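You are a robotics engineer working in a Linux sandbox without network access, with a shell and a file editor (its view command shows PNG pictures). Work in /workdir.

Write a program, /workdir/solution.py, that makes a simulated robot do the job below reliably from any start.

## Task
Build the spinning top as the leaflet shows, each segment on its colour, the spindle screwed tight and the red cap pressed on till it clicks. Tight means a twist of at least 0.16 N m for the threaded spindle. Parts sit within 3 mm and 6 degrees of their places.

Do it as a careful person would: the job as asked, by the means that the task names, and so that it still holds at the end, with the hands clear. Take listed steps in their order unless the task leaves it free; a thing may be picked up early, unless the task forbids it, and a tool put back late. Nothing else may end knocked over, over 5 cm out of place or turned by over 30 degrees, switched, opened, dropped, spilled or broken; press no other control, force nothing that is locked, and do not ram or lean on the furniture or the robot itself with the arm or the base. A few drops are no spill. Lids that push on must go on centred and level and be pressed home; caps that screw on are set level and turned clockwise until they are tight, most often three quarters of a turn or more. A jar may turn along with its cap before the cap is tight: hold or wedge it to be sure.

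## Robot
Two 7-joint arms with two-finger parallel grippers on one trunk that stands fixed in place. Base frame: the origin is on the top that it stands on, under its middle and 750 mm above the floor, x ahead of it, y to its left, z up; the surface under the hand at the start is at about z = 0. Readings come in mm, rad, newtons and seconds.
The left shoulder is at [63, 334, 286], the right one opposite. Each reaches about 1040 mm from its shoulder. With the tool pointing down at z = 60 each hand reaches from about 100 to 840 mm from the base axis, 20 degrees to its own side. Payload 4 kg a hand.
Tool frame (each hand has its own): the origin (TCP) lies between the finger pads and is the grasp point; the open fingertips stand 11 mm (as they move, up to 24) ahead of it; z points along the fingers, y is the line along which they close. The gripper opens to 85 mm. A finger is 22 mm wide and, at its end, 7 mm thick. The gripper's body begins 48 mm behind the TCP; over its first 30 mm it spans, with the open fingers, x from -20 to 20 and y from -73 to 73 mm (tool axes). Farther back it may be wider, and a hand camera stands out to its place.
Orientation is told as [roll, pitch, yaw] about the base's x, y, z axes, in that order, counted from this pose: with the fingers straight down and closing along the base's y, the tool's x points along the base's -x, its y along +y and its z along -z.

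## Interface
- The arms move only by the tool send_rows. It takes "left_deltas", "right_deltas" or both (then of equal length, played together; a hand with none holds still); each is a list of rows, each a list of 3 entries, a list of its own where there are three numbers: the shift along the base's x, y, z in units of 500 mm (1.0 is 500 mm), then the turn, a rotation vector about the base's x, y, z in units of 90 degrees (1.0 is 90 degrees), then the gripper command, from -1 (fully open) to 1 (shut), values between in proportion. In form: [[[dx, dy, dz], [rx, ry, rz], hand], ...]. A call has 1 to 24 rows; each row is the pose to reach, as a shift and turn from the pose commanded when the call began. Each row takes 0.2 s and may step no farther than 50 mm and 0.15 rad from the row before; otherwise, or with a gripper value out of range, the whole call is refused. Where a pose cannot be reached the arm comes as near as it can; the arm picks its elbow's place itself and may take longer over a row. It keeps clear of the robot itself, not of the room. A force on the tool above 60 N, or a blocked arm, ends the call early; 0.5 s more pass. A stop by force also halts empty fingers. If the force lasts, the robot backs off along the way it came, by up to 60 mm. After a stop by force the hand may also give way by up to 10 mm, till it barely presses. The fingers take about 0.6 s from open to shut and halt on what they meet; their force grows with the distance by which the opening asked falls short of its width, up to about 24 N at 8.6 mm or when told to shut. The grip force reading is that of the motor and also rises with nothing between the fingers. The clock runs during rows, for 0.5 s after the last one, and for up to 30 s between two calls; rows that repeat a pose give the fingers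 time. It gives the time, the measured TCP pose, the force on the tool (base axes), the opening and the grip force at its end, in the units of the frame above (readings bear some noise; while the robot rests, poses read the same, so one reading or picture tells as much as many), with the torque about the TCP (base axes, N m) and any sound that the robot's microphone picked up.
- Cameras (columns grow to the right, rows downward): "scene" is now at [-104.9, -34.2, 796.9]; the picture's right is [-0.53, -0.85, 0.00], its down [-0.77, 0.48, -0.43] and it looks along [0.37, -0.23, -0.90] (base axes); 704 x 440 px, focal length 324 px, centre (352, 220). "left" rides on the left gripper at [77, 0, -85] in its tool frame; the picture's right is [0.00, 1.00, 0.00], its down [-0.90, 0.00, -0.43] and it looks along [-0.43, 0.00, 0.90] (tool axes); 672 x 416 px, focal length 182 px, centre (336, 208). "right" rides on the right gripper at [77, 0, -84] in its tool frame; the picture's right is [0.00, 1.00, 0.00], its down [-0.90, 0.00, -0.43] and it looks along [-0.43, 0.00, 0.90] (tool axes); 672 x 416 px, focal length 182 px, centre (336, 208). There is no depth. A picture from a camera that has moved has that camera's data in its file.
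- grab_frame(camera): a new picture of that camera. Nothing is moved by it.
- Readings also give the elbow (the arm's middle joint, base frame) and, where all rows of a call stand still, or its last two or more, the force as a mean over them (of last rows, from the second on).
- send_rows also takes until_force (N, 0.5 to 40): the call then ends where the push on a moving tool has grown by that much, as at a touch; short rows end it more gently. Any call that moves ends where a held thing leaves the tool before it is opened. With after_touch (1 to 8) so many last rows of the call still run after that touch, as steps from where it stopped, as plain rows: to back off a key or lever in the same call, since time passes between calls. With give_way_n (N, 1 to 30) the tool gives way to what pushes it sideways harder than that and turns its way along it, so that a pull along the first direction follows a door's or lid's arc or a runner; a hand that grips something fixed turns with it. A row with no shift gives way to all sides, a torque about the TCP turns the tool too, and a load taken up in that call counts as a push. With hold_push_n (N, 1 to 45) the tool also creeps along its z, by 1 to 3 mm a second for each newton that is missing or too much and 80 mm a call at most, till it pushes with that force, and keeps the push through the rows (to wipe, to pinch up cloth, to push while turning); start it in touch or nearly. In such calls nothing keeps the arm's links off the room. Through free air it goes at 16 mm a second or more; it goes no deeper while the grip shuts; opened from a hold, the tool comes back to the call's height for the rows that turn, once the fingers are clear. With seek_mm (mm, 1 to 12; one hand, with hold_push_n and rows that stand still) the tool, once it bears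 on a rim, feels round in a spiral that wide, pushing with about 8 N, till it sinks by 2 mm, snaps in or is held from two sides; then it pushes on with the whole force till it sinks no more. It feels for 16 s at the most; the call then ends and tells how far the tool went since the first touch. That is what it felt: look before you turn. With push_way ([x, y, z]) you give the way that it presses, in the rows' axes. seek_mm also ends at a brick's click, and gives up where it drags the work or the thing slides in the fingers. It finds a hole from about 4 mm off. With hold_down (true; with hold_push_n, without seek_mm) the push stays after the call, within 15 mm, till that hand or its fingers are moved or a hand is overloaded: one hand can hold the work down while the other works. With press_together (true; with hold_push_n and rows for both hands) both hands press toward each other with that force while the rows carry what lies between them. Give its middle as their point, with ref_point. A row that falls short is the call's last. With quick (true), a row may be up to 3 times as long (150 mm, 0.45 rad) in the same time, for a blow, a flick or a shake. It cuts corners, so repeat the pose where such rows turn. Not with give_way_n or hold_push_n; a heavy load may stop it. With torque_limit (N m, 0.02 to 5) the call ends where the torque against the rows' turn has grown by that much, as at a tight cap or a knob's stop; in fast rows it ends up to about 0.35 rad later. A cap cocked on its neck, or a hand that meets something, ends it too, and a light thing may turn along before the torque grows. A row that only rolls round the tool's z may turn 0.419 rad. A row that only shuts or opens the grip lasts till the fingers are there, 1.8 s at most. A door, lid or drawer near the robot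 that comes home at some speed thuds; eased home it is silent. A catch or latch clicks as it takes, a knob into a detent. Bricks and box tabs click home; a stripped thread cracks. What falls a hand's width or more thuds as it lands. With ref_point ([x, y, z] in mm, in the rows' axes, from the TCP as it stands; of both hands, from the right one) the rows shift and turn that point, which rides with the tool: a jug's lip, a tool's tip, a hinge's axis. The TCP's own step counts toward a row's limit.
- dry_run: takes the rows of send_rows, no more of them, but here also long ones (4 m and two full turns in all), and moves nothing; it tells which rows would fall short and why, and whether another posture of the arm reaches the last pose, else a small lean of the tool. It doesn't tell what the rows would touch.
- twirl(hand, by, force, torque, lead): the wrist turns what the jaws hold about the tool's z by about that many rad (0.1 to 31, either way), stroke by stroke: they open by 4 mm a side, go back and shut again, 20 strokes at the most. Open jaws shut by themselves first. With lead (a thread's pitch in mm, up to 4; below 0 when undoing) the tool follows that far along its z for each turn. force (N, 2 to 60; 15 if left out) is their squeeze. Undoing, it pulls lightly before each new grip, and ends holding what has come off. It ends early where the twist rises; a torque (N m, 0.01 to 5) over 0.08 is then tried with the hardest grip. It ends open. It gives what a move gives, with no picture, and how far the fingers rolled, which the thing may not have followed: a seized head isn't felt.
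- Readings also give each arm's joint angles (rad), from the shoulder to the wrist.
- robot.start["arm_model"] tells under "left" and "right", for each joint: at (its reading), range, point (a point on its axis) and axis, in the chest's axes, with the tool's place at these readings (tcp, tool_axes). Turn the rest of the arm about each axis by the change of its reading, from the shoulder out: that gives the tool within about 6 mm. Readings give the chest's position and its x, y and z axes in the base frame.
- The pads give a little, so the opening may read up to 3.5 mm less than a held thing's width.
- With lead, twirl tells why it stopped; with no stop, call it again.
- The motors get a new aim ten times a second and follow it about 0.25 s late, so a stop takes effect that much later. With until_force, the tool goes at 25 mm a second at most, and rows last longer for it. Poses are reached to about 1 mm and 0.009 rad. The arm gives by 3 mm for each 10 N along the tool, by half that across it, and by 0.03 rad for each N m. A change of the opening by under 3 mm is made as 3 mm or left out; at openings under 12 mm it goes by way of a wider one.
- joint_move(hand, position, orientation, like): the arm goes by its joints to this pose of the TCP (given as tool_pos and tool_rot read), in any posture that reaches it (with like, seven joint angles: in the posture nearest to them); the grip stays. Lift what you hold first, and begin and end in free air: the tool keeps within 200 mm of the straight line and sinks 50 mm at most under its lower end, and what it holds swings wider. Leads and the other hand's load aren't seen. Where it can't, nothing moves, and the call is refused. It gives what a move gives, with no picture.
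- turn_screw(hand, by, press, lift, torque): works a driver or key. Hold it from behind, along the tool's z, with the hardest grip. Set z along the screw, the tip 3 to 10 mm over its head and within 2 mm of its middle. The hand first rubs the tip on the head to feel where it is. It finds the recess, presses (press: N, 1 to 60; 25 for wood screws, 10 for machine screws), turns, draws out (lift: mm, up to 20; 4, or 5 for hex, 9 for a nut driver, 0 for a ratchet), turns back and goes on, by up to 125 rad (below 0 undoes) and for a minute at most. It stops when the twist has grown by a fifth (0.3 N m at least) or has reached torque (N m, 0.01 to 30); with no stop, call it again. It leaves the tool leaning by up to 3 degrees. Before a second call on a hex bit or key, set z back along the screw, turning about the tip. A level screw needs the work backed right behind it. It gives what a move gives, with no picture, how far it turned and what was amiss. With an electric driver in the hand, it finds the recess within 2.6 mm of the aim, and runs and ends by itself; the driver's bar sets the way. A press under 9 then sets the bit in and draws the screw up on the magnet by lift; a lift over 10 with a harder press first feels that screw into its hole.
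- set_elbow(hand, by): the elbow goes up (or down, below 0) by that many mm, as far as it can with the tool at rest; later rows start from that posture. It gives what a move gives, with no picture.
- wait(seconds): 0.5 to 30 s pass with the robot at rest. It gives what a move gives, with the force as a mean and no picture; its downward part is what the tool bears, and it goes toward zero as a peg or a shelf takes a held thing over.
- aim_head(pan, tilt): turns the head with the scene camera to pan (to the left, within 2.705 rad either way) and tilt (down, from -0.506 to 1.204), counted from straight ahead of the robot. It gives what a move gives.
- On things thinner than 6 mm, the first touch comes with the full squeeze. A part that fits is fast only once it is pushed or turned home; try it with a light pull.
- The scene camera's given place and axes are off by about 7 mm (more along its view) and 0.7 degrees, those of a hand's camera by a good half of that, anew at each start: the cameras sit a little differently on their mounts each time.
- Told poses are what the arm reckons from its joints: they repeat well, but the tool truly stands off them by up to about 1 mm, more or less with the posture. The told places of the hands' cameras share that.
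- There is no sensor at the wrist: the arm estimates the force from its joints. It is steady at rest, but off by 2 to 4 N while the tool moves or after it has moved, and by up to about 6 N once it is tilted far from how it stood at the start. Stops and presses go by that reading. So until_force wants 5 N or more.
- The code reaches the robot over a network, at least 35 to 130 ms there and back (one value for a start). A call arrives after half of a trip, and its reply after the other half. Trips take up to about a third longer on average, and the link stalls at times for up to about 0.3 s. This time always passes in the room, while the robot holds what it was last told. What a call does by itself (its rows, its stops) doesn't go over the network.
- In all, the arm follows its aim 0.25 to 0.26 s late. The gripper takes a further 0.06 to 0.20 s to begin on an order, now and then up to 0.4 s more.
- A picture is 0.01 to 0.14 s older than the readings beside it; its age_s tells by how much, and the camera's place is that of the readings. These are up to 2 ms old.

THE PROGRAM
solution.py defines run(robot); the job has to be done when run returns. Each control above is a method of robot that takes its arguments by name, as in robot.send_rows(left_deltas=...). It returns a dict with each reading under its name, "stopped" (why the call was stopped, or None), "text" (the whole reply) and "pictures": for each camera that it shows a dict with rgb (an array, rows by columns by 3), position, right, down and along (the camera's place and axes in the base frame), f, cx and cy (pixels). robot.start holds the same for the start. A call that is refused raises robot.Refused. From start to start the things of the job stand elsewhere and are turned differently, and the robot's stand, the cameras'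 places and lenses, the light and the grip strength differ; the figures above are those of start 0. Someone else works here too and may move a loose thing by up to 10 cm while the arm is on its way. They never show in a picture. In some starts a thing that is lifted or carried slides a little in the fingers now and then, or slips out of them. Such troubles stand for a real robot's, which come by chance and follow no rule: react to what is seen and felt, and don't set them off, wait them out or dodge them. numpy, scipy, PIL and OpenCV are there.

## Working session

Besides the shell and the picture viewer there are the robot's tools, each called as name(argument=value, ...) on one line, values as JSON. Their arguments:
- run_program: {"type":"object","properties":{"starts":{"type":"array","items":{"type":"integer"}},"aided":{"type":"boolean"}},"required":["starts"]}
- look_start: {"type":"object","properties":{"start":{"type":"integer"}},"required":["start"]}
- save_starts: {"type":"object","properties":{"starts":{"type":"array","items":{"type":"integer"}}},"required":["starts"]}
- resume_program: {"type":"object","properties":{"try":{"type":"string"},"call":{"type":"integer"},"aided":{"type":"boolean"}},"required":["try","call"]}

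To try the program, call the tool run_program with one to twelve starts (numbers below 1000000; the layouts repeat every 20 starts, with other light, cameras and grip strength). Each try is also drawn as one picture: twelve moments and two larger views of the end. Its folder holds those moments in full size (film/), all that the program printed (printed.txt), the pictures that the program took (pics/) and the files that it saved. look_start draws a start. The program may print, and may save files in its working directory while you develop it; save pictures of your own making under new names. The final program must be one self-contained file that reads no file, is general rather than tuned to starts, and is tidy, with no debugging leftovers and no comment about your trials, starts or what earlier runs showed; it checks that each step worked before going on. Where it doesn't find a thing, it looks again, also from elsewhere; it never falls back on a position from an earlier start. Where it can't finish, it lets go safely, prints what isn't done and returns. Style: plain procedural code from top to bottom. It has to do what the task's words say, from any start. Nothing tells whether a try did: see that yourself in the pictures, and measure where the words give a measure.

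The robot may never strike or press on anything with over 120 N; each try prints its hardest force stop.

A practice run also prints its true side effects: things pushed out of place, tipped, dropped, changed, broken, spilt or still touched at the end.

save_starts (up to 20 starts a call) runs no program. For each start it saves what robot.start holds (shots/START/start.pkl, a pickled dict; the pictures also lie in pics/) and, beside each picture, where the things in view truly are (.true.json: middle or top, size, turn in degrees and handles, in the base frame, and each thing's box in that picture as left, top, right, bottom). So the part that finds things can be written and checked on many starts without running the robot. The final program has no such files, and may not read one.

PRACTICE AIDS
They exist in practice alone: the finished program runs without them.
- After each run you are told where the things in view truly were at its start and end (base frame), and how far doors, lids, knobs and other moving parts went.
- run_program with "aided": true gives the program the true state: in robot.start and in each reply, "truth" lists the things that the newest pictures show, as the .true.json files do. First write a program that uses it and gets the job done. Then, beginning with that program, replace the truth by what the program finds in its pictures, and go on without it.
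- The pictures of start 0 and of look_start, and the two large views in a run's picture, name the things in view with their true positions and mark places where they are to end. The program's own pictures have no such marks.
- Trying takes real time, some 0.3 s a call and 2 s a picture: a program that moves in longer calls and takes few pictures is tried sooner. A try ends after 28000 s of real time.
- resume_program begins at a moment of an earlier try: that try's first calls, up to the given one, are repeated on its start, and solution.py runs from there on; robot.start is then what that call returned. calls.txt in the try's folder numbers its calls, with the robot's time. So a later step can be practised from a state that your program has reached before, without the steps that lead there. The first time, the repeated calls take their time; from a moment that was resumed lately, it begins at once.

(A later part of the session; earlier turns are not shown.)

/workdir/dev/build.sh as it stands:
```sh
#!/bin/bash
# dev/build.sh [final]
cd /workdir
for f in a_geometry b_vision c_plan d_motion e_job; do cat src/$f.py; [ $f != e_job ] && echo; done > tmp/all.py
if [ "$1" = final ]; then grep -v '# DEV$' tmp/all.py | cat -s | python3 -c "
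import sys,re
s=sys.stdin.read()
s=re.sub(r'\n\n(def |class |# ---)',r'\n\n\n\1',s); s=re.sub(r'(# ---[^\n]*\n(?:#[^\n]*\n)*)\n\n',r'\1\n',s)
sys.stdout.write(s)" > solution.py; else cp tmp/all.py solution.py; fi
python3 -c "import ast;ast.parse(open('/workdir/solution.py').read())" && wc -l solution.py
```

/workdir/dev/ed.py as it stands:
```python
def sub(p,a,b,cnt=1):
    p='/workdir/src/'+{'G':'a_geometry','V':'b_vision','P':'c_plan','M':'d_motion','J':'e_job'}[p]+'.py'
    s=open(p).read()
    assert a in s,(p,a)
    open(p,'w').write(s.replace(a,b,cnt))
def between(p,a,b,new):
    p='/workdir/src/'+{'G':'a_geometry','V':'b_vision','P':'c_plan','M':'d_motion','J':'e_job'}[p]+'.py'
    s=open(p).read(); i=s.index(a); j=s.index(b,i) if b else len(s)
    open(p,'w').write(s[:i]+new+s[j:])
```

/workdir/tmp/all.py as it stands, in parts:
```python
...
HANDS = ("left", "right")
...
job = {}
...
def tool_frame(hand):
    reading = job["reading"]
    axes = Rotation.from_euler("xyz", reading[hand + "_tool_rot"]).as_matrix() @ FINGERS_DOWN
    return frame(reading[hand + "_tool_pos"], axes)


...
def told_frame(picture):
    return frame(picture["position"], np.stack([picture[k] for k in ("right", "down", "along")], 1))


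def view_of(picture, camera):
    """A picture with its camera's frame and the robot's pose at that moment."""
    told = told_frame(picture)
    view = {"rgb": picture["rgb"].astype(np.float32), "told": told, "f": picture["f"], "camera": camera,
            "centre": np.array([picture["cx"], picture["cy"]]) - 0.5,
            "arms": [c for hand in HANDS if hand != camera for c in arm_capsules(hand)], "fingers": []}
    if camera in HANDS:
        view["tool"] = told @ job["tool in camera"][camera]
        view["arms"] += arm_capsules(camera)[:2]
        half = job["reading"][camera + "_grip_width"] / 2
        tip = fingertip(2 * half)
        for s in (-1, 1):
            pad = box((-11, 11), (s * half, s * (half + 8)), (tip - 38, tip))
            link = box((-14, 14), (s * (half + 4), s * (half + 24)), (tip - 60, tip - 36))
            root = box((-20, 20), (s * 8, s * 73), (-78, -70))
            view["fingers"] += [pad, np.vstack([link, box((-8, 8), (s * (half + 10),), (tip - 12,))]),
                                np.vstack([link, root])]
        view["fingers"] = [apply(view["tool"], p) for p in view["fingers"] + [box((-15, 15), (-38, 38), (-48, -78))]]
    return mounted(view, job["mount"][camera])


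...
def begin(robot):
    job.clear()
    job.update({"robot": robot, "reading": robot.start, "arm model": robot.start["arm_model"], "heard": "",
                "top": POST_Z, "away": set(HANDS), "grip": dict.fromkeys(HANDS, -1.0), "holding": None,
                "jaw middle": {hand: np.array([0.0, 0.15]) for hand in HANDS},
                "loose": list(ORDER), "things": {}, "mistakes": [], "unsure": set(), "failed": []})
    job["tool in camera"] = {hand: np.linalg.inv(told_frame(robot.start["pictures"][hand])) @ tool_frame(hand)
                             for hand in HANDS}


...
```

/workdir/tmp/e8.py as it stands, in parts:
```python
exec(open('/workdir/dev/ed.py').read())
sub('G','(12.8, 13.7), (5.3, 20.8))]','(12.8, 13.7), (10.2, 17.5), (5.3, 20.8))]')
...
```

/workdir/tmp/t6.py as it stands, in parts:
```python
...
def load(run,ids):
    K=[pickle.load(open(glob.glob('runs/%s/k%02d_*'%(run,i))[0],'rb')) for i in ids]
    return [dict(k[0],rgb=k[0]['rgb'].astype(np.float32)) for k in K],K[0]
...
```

```bash
cd /workdir; cat src/c_plan.py
```

```text
# ---------------------------------------------------------------- planning
# A pose is x, y, z, heading, pitch. The camera rides behind the heading, and with a pitch
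# above 0 the hand leans forward over its fingers, so that the camera is on its upper side.

UPPER_ARM, FOREARM, WRIST = 420.8, 314.3, 309.5
CAMERA_OFFSET = 77.0
HEADINGS = np.arange(24) * PI / 12


def pose_frame(pose):
    return frame(pose[:3], turn_z(pose[3]) @ turn_y(pose[4]) @ FINGERS_DOWN)


def pose_of(tool):
    heading = bearing(tool[:3, 1]) - PI / 2
    fingers = turn_z(-heading) @ tool[:3, 2]
    return np.r_[tool[:3, 3], heading, np.arctan2(-fingers[0], -fingers[2])]


def pose_now(hand):
    return pose_of(tool_frame(hand))


def raised(pose, by):
    return pose + (0, 0, by, 0, 0)


def shoulder(hand):
    return np.array([63.0, 334.0 * SIDE[hand], 286.0])


def station(hand, outward, radius, z):
    """A pose round the arm's own base, so far to its own side, with the camera facing the base."""
    around = SIDE[hand] * outward
    return np.r_[shoulder(hand)[:2] + radius * np.array([np.cos(around), np.sin(around)]), z, around + PI, 0.0]


def home(hand):
    """Where a hand waits: to its own side, as far as the wall allows."""
    room = job["mat"][3] - 170 - shoulder("left")[1] if hand == "left" else np.inf
    return station(hand, np.arcsin(np.clip(room / 290, -0.15, 0.7)), 290.0, 380.0)


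def other(hand):
    return HANDS[1 - HANDS.index(hand)]


def postures(hand, poses):
    """Joint angles that reach poses with the elbow up, and where elbow and wrist then are."""
    tools = np.array([pose_frame(pose) for pose in poses])
    wrist = tools[:, :3, 3] - WRIST * tools[:, :3, 2]
    span = wrist - shoulder(hand)
    length, around = np.linalg.norm(span, axis=1), bearing(span.T)
    bend = np.arccos(np.clip((length ** 2 - UPPER_ARM ** 2 - FOREARM ** 2) / (2 * UPPER_ARM * FOREARM), -1, 1))
    lean = np.arccos(span[:, 2] / length) - np.arctan2(FOREARM * np.sin(bend), UPPER_ARM + FOREARM * np.cos(bend))
    forearm = Rotation.from_euler("ZY", np.c_[around, lean + bend]).as_matrix()
    m = forearm.transpose(0, 2, 1) @ tools[:, :3, :3]
    angles = np.c_[-SIDE[hand] * around, lean, np.zeros(len(tools)), bend,
                   SIDE[hand] * np.arctan2(m[:, 1, 2], m[:, 0, 2]), np.arccos(np.clip(m[:, 2, 2], -1, 1)),
                   wrap(PI + SIDE[hand] * np.arctan2(m[:, 2, 1], -m[:, 2, 0]))]
    return angles, wrist - FOREARM * forearm[:, :, 2], wrist


def joint_room(angles):
    """How far the joints stay from their ends and from folding the wrist straight."""
    return np.min([2.8 - abs(angles[:, 0]), 2.5 - angles[:, 3], angles[:, 3] - 0.45, 2.2 - abs(angles[:, 4]),
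                   angles[:, 5] - 0.15, 1.92 - angles[:, 5], 2.8 - abs(angles[:, 6])], axis=0)


def hand_balls(opening):
    """The hand as balls (x, y, z, radius) in the tool frame; the pads come first."""
    half, tip = opening / 2, fingertip(opening)
    pads = np.c_[box((-11, 0, 11), (-half - 7, -half, half, half + 7), (tip, tip - 12, tip - 25)), np.zeros(36)]
    links = [(0, s * y, z, r) for s in (-1, 1) for y, z, r in (
        (half + 13, tip - 40, 15), (half + 22, tip - 54, 13), (45 + half / 2.1, -55, 14),
        (54 + half / 5, -80, 14), (20, -70, 25))]
    rest = [(0, 0, z, 46) for z in range(-95, -340, -35)]
    rest += [(80, -12, -97, 28), (80, 12, -97, 28), (50, 0, -120, 28), (55, -25, -175, 34), (55, 25, -175, 34)]
    return np.vstack([pads, links, rest])


def gap_to_cylinder(points, centre, radius, top):
    out = np.linalg.norm(points[..., :2] - centre[:2], axis=-1) - radius
    over = points[..., 2] - top
    return np.hypot(np.maximum(out, 0), np.maximum(over, 0)) + np.minimum(np.maximum(out, over), 0)


def footprint(name, place):
    """Upright cylinders (centre, radius, top) that hold a loose part."""
    if name in SEGMENTS and lean_of(place) < 0.1:
        return [(apply(place, (0, y, 0)), r, 21) for y, r in ((-26, 16), (0, 24), (26, 16))]
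    if name == "spindle" and lean_of(place) > 1:
        return [(apply(place, (0, 0, z)), r, top) for z, r, top in ((7, 16, 28), (30, 12, 16), (54, 12, 12))]
    points = apply(place, np.vstack(SHAPE[name]))
    centre = middle_of(name, place)
    return [(centre, np.linalg.norm((points - centre)[:, :2], axis=1).max(), points[:, 2].max())]


def gap_to_room(points, skip=()):
    """Distance of points from the walls, the leaflet, the top on its stand and the loose parts."""
    _, front, right, left = job["mat"]
    gaps = [front - 20 - points[..., 0], left - 20 - points[..., 1],
            np.maximum(points[..., 1] - right, points[..., 2] - 220)]
    x, y, yaw = job["leaflet"]
    local = (points - (x, y, 0)) @ turn_z(yaw)
    slope = np.arctan2(LEAFLET_HEIGHT, LEAFLET_DEPTH)
    face = local[..., 2] * np.cos(slope) - (local[..., 0] + LEAFLET_DEPTH / 2) * np.sin(slope)
    gaps.append(np.max([face, abs(local[..., 1]) - LEAFLET_WIDTH / 2, local[..., 2] - LEAFLET_HEIGHT,
                        -local[..., 0] - LEAFLET_DEPTH / 2], axis=0) - 10)
    cylinders = [c for name, place in job["things"].items() if name not in skip for c in footprint(name, place)]
    gaps += [gap_to_cylinder(points, centre, radius + 4, top) for centre, radius, top in cylinders]
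    if "body" not in skip:
        body = job["body"]["scene"]
        local = (points - body[:3, 3]) @ body[:3, :3]
        gaps += [np.maximum(abs(local[..., :2]).max(-1) - 60, local[..., 2] - 13),
                 gap_to_cylinder(points, body[:3, 3], 58, 88), gap_to_cylinder(points, body[:3, 3], 15, job["top"])]
    return np.min(gaps, axis=0)


def gap_to_robot(points, capsules):
    return np.min([distance_to_line(points, a, b) - radius for a, b, radius in capsules], axis=0)


def clearance(hand, poses, opening, skip=(), load=None):
    """For each pose: the least gap round the hand and its load, and the arm's joint angles."""
    tools = np.array([pose_frame(pose) for pose in poses])
    balls = hand_balls(opening)
    if load is not None:
        balls = np.vstack([np.c_[load, np.zeros(len(load))], balls])
    points = np.einsum("nij,kj->nki", tools[:, :3, :3], balls[:, :3]) + tools[:, None, :3, 3]
    others = job["parked"][other(hand)] + MAST
    own = [(shoulder(hand) * (1, 1, 0), shoulder(hand), 52)]
    gaps = np.minimum(gap_to_room(points, skip), gap_to_robot(points, others + own))
    over_table = np.where(balls[:, 3] > 0, points[..., 2] - 4, np.where(points[..., 2] > -1.5, np.inf, -1))
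    gaps = (np.minimum(gaps, over_table) - balls[:, 3]).min(1)
    angles, elbow, wrist = postures(hand, poses)
    links = np.concatenate([np.linspace(elbow, wrist, 6, axis=1),
                            np.linspace(0.6 * elbow + 0.4 * shoulder(hand), elbow, 3, axis=1)], axis=1)
    return np.minimum(gaps, np.minimum(gap_to_robot(links, others) - 35, gap_to_room(links) - 60).min(1)), angles


def pose_costs(hand, poses, opening, skip=(), load=None):
    """How awkward each pose is; infinite where it cannot be taken."""
    gaps, angles = clearance(hand, poses, opening, skip, load)
    room = joint_room(angles)
    cost = 3 * np.clip(1 - gaps / 30, 0, 1) ** 2 + 2 * np.clip(1 - room / 0.35, 0, 1) ** 2 + 0.2 * angles[:, 4] ** 2
    return np.where((gaps > 0) & (room > 0), cost, np.inf)


def column_costs(hand, poses, opening, skip=(), load=None, heights=(0, 30, 70)):
    """The same for coming straight down into each pose."""
    return np.max([pose_costs(hand, raised(np.array(poses), by), opening, skip, load) for by in heights], axis=0)


def steps_between(a, b, pivot=None):
    """Poses in small steps from a to b: straight, or swinging round a pivot."""
    count = int(np.ceil(max(np.linalg.norm(b[:3] - a[:3]) / (30 if pivot is None else 24),
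                            np.linalg.norm(b[3:] - a[3:]) / 0.11, 1e-9)))
    poses = np.linspace(a, b, count + 1)[1:]
    if pivot is not None:
        spoke_a, spoke_b, share = (a[:2] - pivot[:2]), (b[:2] - pivot[:2]), np.arange(1, count + 1) / count
        angle = bearing(spoke_a) + share * (bearing(spoke_b) - bearing(spoke_a))
        radius = (1 - share) * np.linalg.norm(spoke_a) + share * np.linalg.norm(spoke_b)
        poses[:, :2] = pivot[:2] + radius[:, None] * np.c_[np.cos(angle), np.sin(angle)]
    return poses


def routes(hand, start, goal, opening, skip=(), load=None):
    """Clear ways from pose to pose (up, across, down), the lowest and shortest first."""
    ends, end_angles = clearance(hand, [start, goal], opening, skip, load)
    if ends[1] < -3:
        return
    least_room = min(0.0, joint_room(end_angles).min()) - 0.02
    unwinds = SIDE[hand] * (end_angles[0, 6] - end_angles[1, 6] + end_angles[0, 0] - end_angles[1, 0])
    turn = wrap(goal[3] - start[3] - unwinds)
    turns = [unwinds + turn] + [unwinds + turn - np.sign(turn) * 2 * PI] * int(abs(turn) > 1)
    for wanted, height in [(14, z) for z in (0, 110, 160, 220, 290, 370)] + [(2, z) for z in (160, 220, 290)]:
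        for turn in turns:
            end = np.r_[goal[:3], start[3] + turn, goal[4]]
            a, b = (np.r_[pose[:2], max(pose[2], height), pose[3:]] for pose in (start, end))
            via = np.r_[320.0, 150.0 * SIDE[hand], max(a[2], b[2]), (a[3] + b[3]) / 2, 0]
            for across in ([steps_between(a, b)], [steps_between(a, b, shoulder(hand))],
                           [steps_between(a, via, shoulder(hand)), steps_between(via, b, shoulder(hand))]):
                path = np.vstack([steps_between(start, a)] + across + [steps_between(b, end)])
                gaps, angles = clearance(hand, path, opening, skip, load)
                if gaps.min() > min(wanted, ends.min() - 1) and joint_room(angles).min() > least_room and \
                        abs(np.diff(np.r_[end_angles[0, 6], angles[:, 6]])).max() < 1:
                    yield path


# How each part is held: the width between the pads, the height on its axis that they aim at,
# and the height that they stay above while it stands.
GRIP = {colour: (12.0, 15.0, 9.5) for colour in SEGMENTS}
GRIP.update(ballast=(18.0, 19.0, 10.0), lid=(24.6, 30.0, 23.0), spindle=(26.0, 9.0, 3.5),
            sleeve=(22.0, 27.0, 14.0), cap=(26.0, 9.0, 3.0))
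GRIP_LYING = {"ballast": (43.8, 3.0, 7.0), "spindle": (9.2, 33.0, 2.0), "sleeve": (22.0, 19.0, 2.5), "cap": (26.0, 8.0, 2.5)}
# A segment that lies on its knob is held by its faces if it is steep, and else by two edges.
GRIP_FACES, GRIP_EDGES = (24.0, 4.0, 23.0), (41.0, 4.0, 2.5)
SPARE = 16.0
HOVER = 14.0


def grip_of(name, place):
    if name in SEGMENTS and lean_of(place) > 1.9:
        return GRIP_FACES if lean_of(place) < 2.3 else GRIP_EDGES
    return GRIP_LYING[name] if name in GRIP_LYING and lies(place) else GRIP[name]


def grasp_pose(name, place, turn, pitch):
    """The pose that holds a part, with the heading turned so much from the part's own."""
    width, aim, floor = grip_of(name, place)
    heading, point = heading_of(place) + turn, apply(place, (0, 0, aim))
    across, _, back = (turn_z(heading) @ turn_y(pitch)).T
    if grip_of(name, place) is GRIP[name]:
        sine, cosine = across @ place[:3, 2], max(back @ place[:3, 2], 0.05)
        depth = max((aim - floor - 11 * abs(sine)) / cosine, 4.0)
        point = point + across * (11 * abs(sine) + depth * cosine - aim + floor) * sine / (sine ** 2 + 1e-6)
    else:
        depth = min((point[2] - floor - 11 * abs(np.sin(pitch))) / np.cos(pitch), 16.0)
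    return np.r_[point - back * (depth - fingertip(width)), heading, pitch]


def load_points(name, held):
    """Points on a held part, in the tool frame."""
    return apply(held, np.vstack([piece[::3] if len(piece) > 12 else piece for piece in SHAPE[name]]))


def seat_frames(hand, name):
    """The frames that a part may have on the top, at height 0."""
    body = job["body"][hand]
    if name in SEGMENTS:
        return [body @ frame(axes=turn_z(SEGMENTS.index(name) * 2 * PI / 3)) @ frame((SEGMENT_SEAT, 0, 0))]
    return [body @ frame(axes=turn_z(turn)) for turn in (HEADINGS[::4] if name == "lid" else HEADINGS)]


# The height of each part's underside when it is home.
SEAT_Z = dict({colour: 64.0 for colour in SEGMENTS}, ballast=55.0, lid=68.0, spindle=104.0, sleeve=120.0, cap=161.5)
# Where the spindle meets its thread and the cap its catch.
LANDING_Z = dict(SEAT_Z, spindle=111.3, cap=163.5)
STROKE = 2.65


def easy_seats(hand, name, held):
    """A part's seats that a hand holding it so can come down on, as (cost, frame), the easiest first."""
    seats = [frame(UP * SEAT_Z[name]) @ seat for seat in seat_frames(hand, name)]
    poses = np.array([pose_of(seat @ np.linalg.inv(held)) for seat in seats])
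    rise = job["top"] + HOVER - SEAT_Z[name]
    costs = column_costs(hand, poses, GRIP[name][0] + SPARE, ("body", name), heights=(0, rise))
    costs = costs + 0.05 * abs(postures(hand, poses)[0][:, 6])
    if name == "spindle":
        swings = [pose_costs(hand, poses - (0, 0, 0, swing, 0), 45, ("body", name)) for swing in np.linspace(0, STROKE, 9)]
        costs = costs + np.minimum(swings, 6).max(0)
    return [(costs[i], seats[i]) for i in np.argsort(costs) if np.isfinite(costs[i])]


def closing_turns(name, place):
    """The turns from a leaning part's own heading at which the jaws meet it squarely."""
    if grip_of(name, place) is GRIP_FACES:
        return [PI / 2]
    if grip_of(name, place) is GRIP_EDGES:
        pairs = [place[:3, :3] @ turn_z(side * PI / 6) for side in (-1, 1)]
        return [bearing(pair[:, 1]) - heading_of(place) for pair in pairs
                if abs(turn_z(bearing(pair[:, 1]))[:, 1] @ pair[:, 0]) > 0.83]
    return [0.0] if has_heading(name, place) else HEADINGS[:12]


def ways_to_take(name, place):
    """Ways to take a part as (turn, pitch, pitch at which it is set down again or None to fit it at once).

    A leaning part is swung upright, a cap on its head is first laid on its side, and any may be just moved.
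    """
    if lean_of(place) < 0.08:
        turns = HEADINGS[::4] if name == "lid" else HEADINGS
        exact = [side + d for side in (0, PI) for d in (0, -0.3, 0.3)] if name in SEGMENTS else turns
        return [(turn, 0.0, None) for turn in exact] + \
            [(turn, p, p) for turn in turns for p in np.radians((-45, -38, -30, -20, -10, 0, 10, 20, 30, 38, 45))]
    ways = []
    for turn in [turn + side for turn in closing_turns(name, place) for side in (0, PI)]:
        axis = turn_z(-heading_of(place) - turn) @ place[:3, 2]
        lean = np.arctan2(axis[0], axis[2])
        swing = lean - np.sign(lean) * PI / 2 if name == "cap" and abs(lean) > 2.3 else np.clip(lean, -1.75, 1.75)
        swings = [swing, -swing] if name == "sleeve" and abs(abs(lean) - PI / 2) < 0.1 or abs(lean) > 3.1 else [swing]
        if grip_of(name, place) is not GRIP_FACES:
            ways += [(turn, end + s, end) for s in swings for end in np.radians(np.arange(-50, 71, 5)) if -0.88 < end + s < 1.23]
        over_plate = name in SEGMENTS and grip_of(name, place) is GRIP[name]
        ways += [(turn, p, p) for p in np.radians(np.arange(-30, 61, 15)) if lies(place) and not (over_plate and p * lean < 0)]
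    return ways


def grasp_options(name, place, onward=False):
    """Ways to take a part as (cost, hand, turn, pitch, release), the best first; onward leaves out mere moves."""
    ways = [(turn, pitch, release) for turn, pitch, release in ways_to_take(name, place) if not onward or release != pitch]
    poses = np.array([grasp_pose(name, place, turn, pitch) for turn, pitch, _ in ways])
    options = []
    for hand in job["hands"]:
        costs = column_costs(hand, poses, grip_of(name, place)[0] + SPARE, (name,))
        costs += np.linalg.norm(poses[:, :2] - shoulder(hand)[:2], axis=1) / 800
        seat_cost = None
        for cost, pose, (turn, pitch, release) in zip(costs, poses, ways):
            if not np.isfinite(cost):
                continue
            if release is None:
                if seat_cost is None or name in SEGMENTS:
                    seats = easy_seats(hand, name, np.linalg.inv(pose_frame(pose)) @ place)
                    seat_cost = seats[0][0] if seats else np.inf
                cost += seat_cost + (abs(np.sin(turn)) * 2 if name in SEGMENTS else 0)
            elif release == pitch:
                cost += 5 + 3 * pitch ** 2
            else:
                cost += 0.3 * (pitch ** 2 + release ** 2)
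            if np.isfinite(cost):
                cost += sum(n == name and h == hand and abs(wrap(t - pose[3])) < 0.6 for n, h, t in job["failed"]) * 2
                options.append((cost, hand, turn, pitch, release))
    return sorted(options, key=lambda option: option[0])


def set_down(name, place):
    """How a part comes to rest that is let go of in this frame just over the table."""
    upward = place[2, :3] if name in SEGMENTS else turn_y(lean_of(place))[2]
    rest = max(RESTS[name], key=lambda rest: resting(name, 0, 0, 0, rest)[2, :3] @ upward)
    yaw = bearing(place[:3, 2]) if rest[0] % 180 else bearing(place[:3, 1]) - PI / 2
    return resting(name, place[0, 3], place[1, 3], yaw, rest)


def on_table(name, held, pose):
    """The pose at the height at which a held part, or else the fingers, come down on the table."""
    tool = pose_frame(pose)
    part, pads = apply(tool @ held, np.vstack(SHAPE[name])), apply(tool, hand_balls(SPARE)[:36, :3])
    return raised(pose, -min(part[:, 2].min(), pads[:, 2].min() - 1.5))


def spare_places(hand, name, held, start, pitch, width):
    """Poses that set a held part down on free mat, where it is easy to take next; the best first."""
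    xs, ys = np.arange(120.0, 600, 35), np.arange(-630.0, 640, 35)
    spots = np.stack(np.meshgrid(xs, ys, [15.0]), -1).reshape(-1, 3)
    size = np.linalg.norm(np.vstack(SHAPE[name])[:, :2], axis=1).max() + 12
    room = np.minimum(gap_to_room(spots, (name,)), gap_to_robot(spots, MAST) - 60) - size
    away = {side: np.linalg.norm((spots - shoulder(side))[:, :2], axis=1) for side in HANDS}
    costs = 2 * np.clip(1 - room / 70, 0, 1) ** 2 + np.linalg.norm(spots[:, :2] - start[:2], axis=1) / 300
    costs[(room < 12) | (away[hand] < 290) | (away[hand] > 700) | (away[other(hand)] < 200)] = np.inf
    tool, load = pose_frame(np.r_[0, 0, 0, 0, pitch]), load_points(name, held)
    offset = np.r_[-middle_of(name, tool @ held)[:2], on_table(name, held, np.r_[0, 0, 0, 0, pitch])[2]]
    options = []
    for index in np.argsort(costs)[:np.isfinite(costs).sum()]:
        poses = np.array([np.r_[spots[index] * (1, 1, 0) + turn_z(h) @ offset, h, pitch] for h in HEADINGS])
        totals = costs[index] + column_costs(hand, poses, width + SPARE, (name,), load)
        sweep = np.linspace(raised(poses, 60) * (1, 1, 1, 1, 0), raised(poses, 60), 10).reshape(-1, 5)
        totals[joint_room(postures(hand, sweep)[0]).reshape(10, -1).min(0) < 0] = np.inf
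        options += [(totals[i], poses[i]) for i in np.argsort(totals)[:8:4] if np.isfinite(totals[i])]
        if len(options) > 80:
            break
    ranked = []
    for cost, pose in sorted(options, key=lambda option: option[0])[:60]:
        if next(routes(hand, start, raised(pose, 40), width, (name,), load), None) is not None:
            nexts = grasp_options(name, set_down(name, pose_frame(pose) @ held), onward=True)
            ranked.append((cost + (nexts[0][0] if nexts else 20), pose))
        if sum(total < cost + 1.5 for total, _ in ranked) >= 3:
            break
    return [pose for _, pose in sorted(ranked, key=lambda option: option[0])]


def grasp_plans(name, place):
    """The grasp options that the hand can come to and go on from, as (hand, turn, pitch, release)."""
    width, failed = grip_of(name, place)[0], set()
    for _, hand, turn, pitch, release in grasp_options(name, place):
        pose = grasp_pose(name, place, turn, pitch)
        if (hand, pitch, release) in failed or \
                next(routes(hand, pose_now(hand), raised(pose, 70), width + SPARE), None) is None:
            continue
        held = np.linalg.inv(pose_frame(pose)) @ place
        if release is None or spare_places(hand, name, held, raised(pose, 40), release, width):
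            yield hand, turn, pitch, release
        else:
            failed.add((hand, pitch, release))
```

```bash
cd /workdir; ls shots | tr '\n' ' '; cat > tmp/cc.py <<'E'
import pickle,glob,numpy as np
from scipy.spatial.transform import Rotation
FD=np.diag([-1.,1,-1]); out=[]
for f in sorted(glob.glob('shots/*/start.pkl')):
    s=pickle.load(open(f,'rb'))
    for h in ('left','right'):
        R=Rotation.from_euler('xyz',s[h+'_tool_rot']).as_matrix()@FD
        p=s['pictures'][h]
        c=R.T@(np.array(p['position'])-s[h+'_tool_pos'])
        m=s['arm_model'][h]
        ch=np.array(s['chest axes']).T@np.array(m['tcp'])+s['chest position']
        T=np.stack([p[k] for k in ('right','down','along')],1)
        rel=Rotation.from_matrix(R.T@T).as_rotvec()
        out.append(np.r_[c,R.T@(np.array(p['position'])-ch),rel])
        print(f,h,out[-1].round(3))
out=np.array(out);print(out.mean(0).round(3),out.std(0).round(3))
E
python3 tmp/cc.py; tail -60 solution.py
```

```text
0 1 10 11 12 13 14 15 16 17 18 19 2 3 4 5 6 7 8 9 shots/0/start.pkl left [ 77.4     0.    -85.3    77.525   0.284 -85.2    -0.348  -0.351   1.543]
shots/0/start.pkl right [ 76.3    -1.268 -84.198  76.478  -1.034 -84.198  -0.349  -0.35    1.543]
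shots/1/start.pkl left [ 76.6     0.253 -85.5    76.561   0.507 -85.3    -0.35   -0.348   1.543]
shots/1/start.pkl right [ 77.8    -0.6   -84.2    77.781  -0.765 -84.4    -0.351  -0.348   1.541]
shots/10/start.pkl left [ 76.9    -0.3   -85.5    76.852  -0.143 -85.4    -0.35   -0.349   1.542]
shots/10/start.pkl right [ 75.929  -0.628 -84.952  75.74   -0.775 -84.652  -0.35   -0.351   1.542]
shots/11/start.pkl left [ 76.3     0.4   -85.2    76.398   0.516 -85.1    -0.35   -0.349   1.543]
shots/11/start.pkl right [ 77.8    -0.2   -84.4    77.888  -0.166 -84.4    -0.351  -0.347   1.542]
shots/12/start.pkl left [ 76.9    -0.4   -85.5    76.7    -0.4   -85.3    -0.348  -0.348   1.543]
shots/12/start.pkl right [ 76.802   1.215 -84.398  76.602   1.116 -84.398  -0.349  -0.349   1.542]
shots/13/start.pkl left [ 77.3    -0.2   -85.3    77.397  -0.384 -85.3    -0.349  -0.348   1.544]
shots/13/start.pkl right [ 7.3900e+01 -5.2000e-02 -8.1500e+01  7.4225e+01 -2.1000e-02 -8.1400e+01
 -3.4800e-01 -3.4800e-01  1.5440e+00]
shots/14/start.pkl left [ 77.     -0.4   -85.     77.     -0.2   -85.1    -0.351  -0.348   1.543]
shots/14/start.pkl right [ 76.      0.2   -84.3    76.      0.3   -84.5    -0.35   -0.348   1.543]
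shots/15/start.pkl left [ 76.5    -0.2   -85.2    76.3    -0.2   -85.1    -0.347  -0.348   1.543]
shots/15/start.pkl right [ 77.9     1.    -84.8    77.6     0.8   -84.6    -0.347  -0.348   1.543]
shots/16/start.pkl left [ 77.029   0.4   -85.754  76.829   0.5   -85.654  -0.349  -0.347   1.543]
shots/16/start.pkl right [ 77.031  -1.531 -84.357  76.931  -1.331 -84.457  -0.348  -0.349   1.543]
shots/17/start.pkl left [ 76.999   0.554 -85.     76.932   0.439 -85.1    -0.348  -0.349   1.542]
shots/17/start.pkl right [ 76.601  -1.023 -84.7    76.602  -1.074 -84.7    -0.348  -0.348   1.541]
shots/18/start.pkl left [ 77.1     0.3   -85.1    77.072   0.418 -85.3    -0.35   -0.347   1.543]
shots/18/start.pkl right [ 76.2    -1.185 -84.699  76.321  -1.066 -84.699  -0.35   -0.348   1.542]
shots/19/start.pkl left [ 76.8     0.4   -85.3    76.767   0.419 -85.3    -0.349  -0.348   1.543]
shots/19/start.pkl right [ 78.032  -1.122 -84.856  77.886  -1.027 -84.656  -0.349  -0.349   1.543]
shots/2/start.pkl left [ 76.129  -0.2   -85.452  76.129  -0.4   -85.352  -0.349  -0.348   1.544]
shots/2/start.pkl right [ 77.433   1.145 -84.555  77.533   1.045 -84.655  -0.349  -0.349   1.542]
shots/3/start.pkl left [ 76.73    0.3   -85.054  76.63    0.1   -85.153  -0.35   -0.348   1.544]
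shots/3/start.pkl right [ 77.099  -0.654 -84.4    77.299  -0.755 -84.4    -0.349  -0.349   1.543]
shots/4/start.pkl left [ 76.4     0.2   -85.2    76.5    -0.2   -85.1    -0.348  -0.347   1.543]
shots/4/start.pkl right [ 77.8     0.2   -84.5    78.      0.3   -84.4    -0.348  -0.347   1.544]
shots/5/start.pkl left [ 77.1    -0.1   -85.     76.99   -0.287 -84.8    -0.35   -0.35    1.542]
shots/5/start.pkl right [ 7.5900e+01 -6.9000e-02 -8.4300e+01  7.5775e+01 -3.1700e-01 -8.4400e+01
 -3.5200e-01 -3.5100e-01  1.5420e+00]
shots/6/start.pkl left [ 76.9     0.17  -85.     77.1     0.47  -85.199  -0.348  -0.349   1.542]
shots/6/start.pkl right [ 76.004  -0.796 -84.9    76.103  -0.696 -84.8    -0.349  -0.347   1.544]
shots/7/start.pkl left [ 76.672   0.558 -85.145  76.471   0.359 -85.146  -0.349  -0.352   1.542]
shots/7/start.pkl right [ 77.9    -0.4   -84.7    77.7    -0.5   -84.8    -0.35   -0.35    1.543]
shots/8/start.pkl left [ 76.7    -0.317 -85.2    76.833  -0.196 -85.2    -0.348  -0.348   1.544]
shots/8/start.pkl right [ 76.499   0.722 -84.499  76.403   0.972 -84.498  -0.348  -0.348   1.543]
shots/9/start.pkl left [ 76.23    0.    -85.253  76.53    0.    -85.153  -0.347  -0.35    1.542]
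shots/9/start.pkl right [ 77.531   1.069 -84.653  77.531   0.869 -84.554  -0.347  -0.35    1.541]
[ 7.6804e+01 -6.4000e-02 -8.4821e+01  7.6798e+01 -6.3000e-02 -8.4796e+01
 -3.4900e-01 -3.4900e-01  1.5430e+00] [0.747 0.654 0.67  0.715 0.632 0.658 0.001 0.001 0.001]
def true_thing(name, near):  # DEV
    things = [t for t in job.get("truth") or () if ("segment" if name in SEGMENTS else name) in t["name"]]  # DEV
    return min(things, key=lambda t: np.linalg.norm(t["centre"] - near), default=None)  # DEV


def true_place(name, near):  # DEV
    t = true_thing(name, near)  # DEV
    return ("TRUE", t["centre"], t["yaw"], t["tilt"]) if t else ""  # DEV


def true_in_hand(view, name, held):  # DEV
    points = np.vstack(SHAPE[name]); middle = apply(view["tool"] @ held, (points.min(0) + points.max(0)) / 2)  # DEV
    t = true_thing(name, middle)  # DEV
    return ("TRUE", ((t["centre"] - middle) @ view["tool"][:3, :3]).round(1).tolist(), t["tilt"], round(float(np.degrees(wrap(np.radians(t["yaw"]) - bearing((view["tool"] @ held)[:3, 0])))), 1)) if t else ""  # DEV


def keep(tag, view, name, place):  # DEV
    import pickle  # DEV
    job["kept"] = job.get("kept", 0) + 1  # DEV
    pickle.dump(({k: (v.astype(np.uint8) if k == "rgb" else v) for k, v in view.items() if k not in ("colours", "hidden", "screen")}, name, place, {k: v for k, v in job.items() if k in ("body", "mat", "leaflet", "top", "truth")}), open("k%02d_%s_%s.pkl" % (job["kept"], name, tag), "wb"))  # DEV


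def let_go_here():
    """Lowers what is still held until it rests on something, and opens the fingers."""
    hand = job["holding"][0]
    lower(hand, 20.0, 4.0)
    let_go(hand)


def run(robot):
    begin(robot)
    np.set_printoptions(precision=2, suppress=True, linewidth=200)  # DEV
    if persist(3, survey):
        for name in ORDER:
            if not persist(12, mount_part, name, then=withdraw):
                break
        if not persist(2, withdraw) and job["holding"]:
            persist(1, let_go_here)
            persist(2, withdraw)
    print("Not done: " + ", ".join(job["loose"]) if job["loose"] else "The top is built.")

def run(robot):
    import pickle
    begin(robot)
    np.set_printoptions(precision=2, suppress=True, linewidth=200)
    job.update(hands=[], body={}, sightings=[], mount={camera: np.zeros(6) for camera in HANDS + ("scene",)})
    find_fixtures()
    send("left", [row("left")]); print({k: list(v.keys()) for k, v in job["reading"].get("pictures", {}).items()})
    data = []
    for hand in HANDS:
        s = SIDE[hand]
        for x, y, z, pitch in ((300, 0, 220, 0), (380, 300 * s, 120, 0), (150, -100 * s, 150, 0), (330, -200 * s, 150, 0), (330, 100 * s, 200, 0.6)):
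            for heading in np.arange(4) * PI / 2:
                pose = np.r_[x, y, z, heading, pitch]
                if np.isfinite(pose_costs(hand, [pose], 85)[0]) and travel(hand, pose):
                    a = tool_frame(hand); p = robot.grab_frame(camera=hand)["pictures"][hand]
                    call("wait", seconds=0.5)
                    data.append((hand, pose, a, told_frame(p), tool_frame(hand)))
        park(hand)
    pickle.dump(data, open("pairs.pkl", "wb"))
```

run_program(starts=[13], aided=true)

```text
start 13: the program ran to its end; ended at 317 s after 211 calls; force stops 0; side effects: none; picture: runs/025_start13/film.png
truly, at the start (base frame, mm): ballast weight middle [322.0, 76.0, 13.0], turned 96.0 degrees; colour segment middle [390.0, 188.0, 10.0], turned 90.0 degrees; colour segment middle [113.0, 105.0, 10.0], turned -98.0 degrees; colour segment middle [140.0, -26.0, 10.0], turned -62.0 degrees; dome lid middle [289.0, -425.0, 18.0], turned -101.0 degrees; threaded spindle middle [131.0, -240.0, 10.0], turned -123.0 degrees; end cap middle [259.0, -282.0, 11.0], turned 29.0 degrees; leaflet middle [533.0, -141.0, 133.0], turned -91.0 degrees; spinning top body middle [293.0, -90.0, 62.0], turned -90.0 degrees; wafer cone middle [387.0, -832.0, 49.0], turned -90.0 degrees; wafer rim middle [277.0, -815.0, 9.0], turned -98.0 degrees; wafer cone middle [387.0, -900.0, 49.0], turned -90.0 degrees; wooden cone stand middle [387.0, -900.0, 33.0], turned -90.0 degrees
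truly, at the end (base frame, mm): ballast weight middle [322.0, 76.0, 13.0], turned 96.0 degrees; colour segment middle [390.0, 188.0, 10.0], turned 90.0 degrees; colour segment middle [113.0, 105.0, 10.0], turned -98.0 degrees; colour segment middle [140.0, -26.0, 10.0], turned -62.0 degrees; dome lid middle [289.0, -425.0, 18.0], turned -101.0 degrees; grip sleeve middle [97.0, -402.0, 19.0], turned 154.0 degrees; threaded spindle middle [131.0, -240.0, 10.0], turned -123.0 degrees; end cap middle [259.0, -282.0, 11.0], turned 29.0 degrees
{}
```

```bash
cd /workdir; ls -d runs/*start13; grep -h calibrated runs/*start13/log.txt; grep -h -E "plan|held|down|twirl" runs/020_start13/log.txt | cut -c1-220 | head -60
```

```text
runs/018_start13
runs/019_start13
runs/020_start13
runs/025_start13
calibrated left [-2.25  2.96  4.55] [-0.32 -0.24 -0.03] [292.55 -90.26   0.02] -90.31 0.96 49.1
calibrated right [  0.69  -0.45 -13.67] [-0.28 -0.05 -0.05] [294.18 -89.83  -0.12] -89.49 0.98 79.3
calibrated left [-1.92  2.29  4.55] [-0.55 -0.33 -0.03] [292.6  -90.24   0.03] -90.34 0.91 52.3
calibrated right [  0.22  -0.75 -13.61] [-0.4   0.05 -0.01] [294.16 -89.67  -0.12] -89.51 0.99 81.5
calibrated left [-2.54  3.49  4.32] [-0.21 -0.12 -0.01] [292.64 -90.41   0.02] -90.27 0.93 51.5
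calibrated right [  0.72  -0.72 -13.57] [-0.35 -0.08 -0.04] [294.18 -89.82  -0.12] -89.52 0.97 80.5
plan ballast left 0 0 fit [321.74, 75.95, 34.4, 0.0, 0.0]
  held [ 0.05 -0.65 34.48] 0.64 ('TRUE', [-0.2, 0.5, -0.0], 0, 96.0)
  down [292.95 -89.68  55.12] [-1.   0.4  0.1] and): the force on the tool changed by as muc 19.4 121.3
plan red left 180 0 fit [390.71, 182.64, 34.0, 4.69, 0.0]
  held [ 0.87 -0.57 34.88] 0.67 ('TRUE', [-0.1, 1.2, -0.0], 0, -0.3)
  down [ 292.81 -115.84   63.52] [-1.8  1.2  4.6] None 12.2 167.7
plan yellow right -17 0 fit [113.82, 109.54, 34.0, -1.93, 0.0]
  held [-1.86 -0.1  34.31] 0.9 ('TRUE', [-0.2, -0.8, -0.0], 0, -1.3)
  down [315.77 -77.49  71.89] [-0.5  0.7 -0.8] and): the force on the tool changed by as muc 12.2 213.6
  down [316.17 -76.99  69.99] [-1.7 -0.3  1.9] and): the force on the tool changed by as muc 12.2 214.7
  down [316.05 -77.44  60.73] [-0.5 -1.   2. ] None 12.2 222.0
plan blue left 197 0 fit [138.09, -22.0, 34.0, 2.31, 0.0]
  held [ 0.38 -0.63 34.52] 1.0 ('TRUE', [0.8, -0.2, -0.0], 0, 0.5)
  down [270.68 -77.43  63.88] [-1.6  0.2  5. ] None 12.2 262.7
plan lid right 120 -20 -20 [289.86, -428.25, 49.42, 2.42, -0.35]
  held [ 9.73 -0.1  48.72] 0.88 ('TRUE', [-1.2, 0.7, 0.5], 0, -121.3)
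  down [-0.22 -0.14  0.62] [0.1 0.9 0.6] True
plan lid right 0 0 fit [329.79, -490.24, 47.11, 0.52, 0.0]
  held [ 0.16 -0.03 47.42] 0.44 ('TRUE', [0.7, 0.2, -0.0], 0, -120.6)
  down [293.28 -89.42  73.51] [-2.2  1.5 -2. ] hand): the force on the tool changed by as mu 25.1 329.6
  down [293.18 -89.74  69.51] [-1.6  0.   1.1] and): the force on the tool changed by as muc 25.1 330.8
plan spindle left 0 -15 -15 [132.68, -235.27, 28.5, -2.18, -0.26]
  held [30.98 -0.75  6.42] 0.54 ('TRUE', [0.1, 0.8, -0.1], 100, 171.9)
  down [-0.03 -0.27 -0.6 ] [-0.7  1.1  3.8] False
plan spindle right 180 -30 70 [192.65, 80.28, 28.71, 4.46, -0.52]
  held [-32.68  -0.14  33.27] 0.75 ('TRUE', [0.6, -1.1, -0.5], 100, 136.2)
  down [-0.23 -0.09  0.36] [-1.4  0.7  2.1] True
plan spindle right 0 0 fit [119.79, 140.12, 27.52, -3.14, 0.0]
  held [-2.23 -0.14 27.93] 0.93 ('TRUE', [-0.9, -0.4, 0.0], 0, -169.9)
  down [293.48 -90.12 115.17] [-0.5  1.3  2.7] and): the force on the tool changed by as muc 26.2 448.8
  down [292.78 -90.52 113.47] [-0.7  2.1 -2.1] and): the force on the tool changed by as muc 26.2 450.0
    > twirl [('heard', 'thud'), ('fingers rolled', 7.505), ('strokes', 3)] 488.5
  twirl the grip shut on nothing 7.5 [293.6  -87.   142.5   -3.31  -0.01] [1.346, 0.36, 0.703, 2.117, -0.333, 0.782, -0.599] [(-38.0, 10.0), (-90.0, 62.0)]
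    > twirl [('fingers rolled', 0.0), ('strokes', 0)] 496.1
  twirl the jaws are shut, and hold nothing 0.0 [293.4  -89.9  139.8   -2.09  -0.  ] [1.098, 0.319, 0.382, 2.124, -0.182, 0.731, 0.459] [(-38.0, 10.0), (-90.0, 62.0)]
    > twirl [('fingers rolled', 0.0), ('strokes', 0)] 501.4
  twirl the jaws are shut, and hold nothing 0.0 [292.6  -90.8  139.5   -2.09   0.  ] [1.105, 0.314, 0.382, 2.133, -0.173, 0.721, 0.447] [(-38.0, 10.0), (-90.0, 62.0)]
    > twirl [('fingers rolled', 0.0), ('strokes', 0)] 506.8
  twirl the jaws are shut, and hold nothing 0.0 [294.   -90.2  139.7   -2.09   0.  ] [1.098, 0.318, 0.38, 2.128, -0.175, 0.724, 0.449] [(-38.0, 10.0), (-90.0, 62.0)]
    > twirl [('fingers rolled', 0.0), ('strokes', 0)] 512.0
  twirl the jaws are shut, and hold nothing 0.0 [292.8  -90.8  139.7   -2.09   0.  ] [1.098, 0.314, 0.379, 2.131, -0.173, 0.723, 0.447] [(-38.0, 10.0), (-90.0, 62.0)]
    > twirl [('fingers rolled', 0.0), ('strokes', 0)] 517.4
  twirl the jaws are shut, and hold nothing 0.0 [292.9  -90.1  139.8   -2.09  -0.  ] [1.094, 0.318, 0.375, 2.126, -0.173, 0.728, 0.445] [(-38.0, 10.0), (-90.0, 62.0)]
    > twirl [('fingers rolled', 0.0), ('strokes', 0)] 522.7
  twirl the jaws are shut, and hold nothing 0.0 [294.6  -90.2  139.8   -2.08  -0.  ] [1.086, 0.319, 0.37, 2.122, -0.175, 0.73, 0.456] [(-38.0, 10.0), (-90.0, 62.0)]
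    > twirl [('fingers rolled', 0.0), ('strokes', 0)] 528.0
  twirl the jaws are shut, and hold nothing 0.0 [293.6  -91.1  139.8   -2.08   0.  ] [1.084, 0.316, 0.368, 2.126, -0.173, 0.728, 0.454] [(-38.0, 10.0), (-90.0, 62.0)]
    > twirl [('fingers rolled', 0.0), ('strokes', 0)] 533.3
  twirl the jaws are shut, and hold nothing 0.0 [293.9  -91.1  139.7   -2.08   0.  ] [1.084, 0.314, 0.367, 2.129, -0.169, 0.723, 0.45] [(-38.0, 10.0), (-90.0, 62.0)]
    > twirl [('fingers rolled', 0.0), ('strokes', 0)] 538.6
  twirl the jaws are shut, and hold nothing 0.0 [293.9  -90.3  139.7   -2.08   0.  ] [1.084, 0.316, 0.363, 2.128, -0.169, 0.723, 0.449] [(-38.0, 10.0), (-90.0, 62.0)]
    > twirl [('fingers rolled', 0.0), ('strokes', 0)] 543.9
  twirl the jaws are shut, and hold nothing 0.0 [293.2  -90.9  139.7   -2.08   0.  ] [1.082, 0.312, 0.361, 2.131, -0.168, 0.721, 0.447] [(-38.0, 10.0), (-90.0, 62.0)]
    > twirl [('fingers rolled', 0.0), ('strokes', 0)] 549.2
  twirl the jaws are shut, and hold nothing 0.0 [294.   -90.3  139.6   -2.09   0.  ] [1.077, 0.318, 0.36, 2.124, -0.171, 0.728, 0.443] [(-38.0, 10.0), (-90.0, 62.0)]
plan spindle right 180 -30 70 [340.26, 31.6, 28.71, 4.09, -0.52]
  held [-32.86  -0.34  33.94] 0.46 ('TRUE', [-1.4, -0.8, -0.5], 99, 87.1)
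  down [-0.22 -0.24 -0.74] [-1.8 -2.3  3.4] False
plan spindle left 45 0 fit [470.07, 174.5, 27.52, 0.52, 0.0]
  held [-0.08 -0.61 26.96] 0.86 ('TRUE', [-0.9, 0.5, -0.0], 0, -74.8)
```

```bash
cd /workdir; cat > tmp/pp.py <<'E'
import pickle,sys,numpy as np
np.set_printoptions(precision=2,suppress=True,linewidth=200)
for f in sys.argv[1:]:
    d=pickle.load(open(f+'/pairs.pkl','rb'))
    for h in ('left','right'):
        D=[x for x in d if x[0]==h]
        A=np.vstack([np.c_[x[2][:3,:3],np.eye(3)] for x in D]); b=np.concatenate([x[3][:3,3]-x[2][:3,3] for x in D])
        s=np.linalg.lstsq(A,b,rcond=None)[0]; r=(A@s-b).reshape(-1,3)
        print(f,h,len(D),'C',s[:3],'o',s[3:],'res',r.std(0),abs(r).max(0))
        print('   o with nominal',np.array([x[3][:3,3]-x[2][:3,3]-x[2][:3,:3]@(76.9,0,-84.4) for x in D]).mean(0))
E
python3 tmp/pp.py runs/025_start13 runs/024_start21 runs/024_start29
```

```text
runs/025_start13 left 18 C [ 76.93   0.03 -84.53] o [-0.44 -0.23  0.78] res [0.13 0.18 0.16] [0.25 0.35 0.41]
   o with nominal [-0.44 -0.23  0.91]
runs/025_start13 right 18 C [ 75.25   0.03 -81.34] o [1.41 0.06 0.1 ] res [0.14 0.1  0.19] [0.35 0.25 0.54]
   o with nominal [ 1.31 -0.03 -3.05]
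runs/024_start21 left 18 C [ 76.88   0.   -84.69] o [-0.44 -0.29  0.68] res [0.14 0.14 0.15] [0.24 0.31 0.3 ]
   o with nominal [-0.44 -0.29  0.95]
runs/024_start21 right 18 C [ 77.27   0.05 -84.1 ] o [1.29 0.07 0.25] res [0.15 0.17 0.19] [0.41 0.37 0.41]
   o with nominal [1.31 0.08 0.02]
runs/024_start29 left 18 C [ 76.83   0.04 -84.35] o [0.43 0.41 1.1 ] res [0.13 0.2  0.16] [0.3  0.45 0.35]
   o with nominal [0.42 0.41 1.05]
runs/024_start29 right 18 C [ 76.81   0.01 -84.56] o [-1.47 -0.27  0.08] res [0.14 0.15 0.11] [0.25 0.27 0.19]
   o with nominal [-1.48 -0.28  0.22]
```

```bash
cd /workdir; grep -h calibrated runs/022_start21/log.txt runs/022_start29/log.txt; python3 - <<'E'
exec(open('/workdir/dev/ed.py').read())
sub('V','''    """A picture with its camera's frame and the robot's pose at that moment."""
    told = told_frame(picture)
''','''    """A picture with its camera's frame and the robot's pose at that moment; a hand's camera rides on its tool."""
    told = tool_frame(camera) @ job["camera in tool"][camera] if camera in HANDS else told_frame(picture)
''')
sub('V','''view["tool"] = told @ job["tool in camera"][camera]''','''view["tool"] = tool_frame(camera)''')
sub('J','''    job["tool in camera"] = {hand: np.linalg.inv(told_frame(robot.start["pictures"][hand])) @ tool_frame(hand)
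''','''    job["camera in tool"] = {hand: np.linalg.inv(tool_frame(hand)) @ told_frame(robot.start["pictures"][hand])
''')
sub('P','CAMERA_OFFSET = 77.0\n','')
E
grep -n "tool in camera\|CAMERA_OFFSET" src/*.py dev/*.py; dev/build.sh; cat dev/sum.py; cat dev/lg.sh
```

```text
calibrated left [-4.16 -4.18 -0.2 ] [ 0.02 -0.14  0.05] [292.61 -40.     0.01] -90.19 0.96 52.3
calibrated right [2.5  4.57 0.46] [-0.13  0.3   0.04] [294.83 -39.03  -0.02] -89.85 0.97 85.8
calibrated left [1.15 2.41 0.04] [-0.26 -0.15 -0.13] [293.4   10.38  -0.01] -89.95 0.91 50.7
calibrated right [-1.43  0.55 -8.8 ] [-0.18  0.23  0.16] [291.71   9.62  -0.08] -89.92 0.98 81.8
dev/lib.py:25:    job['tool in camera']={h:np.linalg.inv(told_frame(d['pictures'][h]))@tool_frame(h) for h in HANDS}
1828 solution.py
# sum.py run-prefix : one line per try from its log
import sys,glob,re
for r in sorted(glob.glob('/workdir/runs/%s_*'%sys.argv[1]),key=lambda r:int(r.split('start')[-1])):
    try: L=open(r+'/log.txt').read().splitlines()
    except OSError: continue
    plans=[l.split()[1] for l in L if l.startswith('plan')]
    tw=[re.search(r'\[\((-?[\d.]+), ([\d.]+)\)',l) for l in L if l.startswith('  twirl')]
    print(r.split('/')[-1],'plans',len(plans),'seek',sum('  seek' in l for l in L),'over',sum('  over' in l for l in L),'slid',sum('SLID' in l for l in L),'dry',sum('  dry' in l for l in L),'tips',sum('  tips' in l for l in L),
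      'twirl',[m.group(1) if m else '-' for m in tw],'heard',sorted(set(re.findall(r"'heard', '([^']*)'",'\n'.join(L)))),[l[8:] for l in L if l.startswith('SETBACK')])
#!/bin/bash
# lg.sh run pattern [grep opts]
r=$1; p=$2; shift 2
grep -v "^    >" /workdir/runs/$r/log.txt | sed -e 's/np.float64//g' -e "s/'TRUE', /T/g" -e 's/  */ /g' -e 's/\[ /[/g' | grep -E "$@" -- "$p" | cut -c1-170
```

```bash
cd /workdir; sed -i "s/job\['tool in camera'\]={h:np.linalg.inv(told_frame(d\['pictures'\]\[h\]))@tool_frame(h) for h in HANDS}/job['camera in tool']={h:np.linalg.inv(tool_frame(h))@told_frame(d['pictures'][h]) for h in HANDS}/" dev/lib.py; grep -n "camera in tool" dev/lib.py
```

```text
25:    job['camera in tool']={h:np.linalg.inv(tool_frame(h))@told_frame(d['pictures'][h]) for h in HANDS}
```

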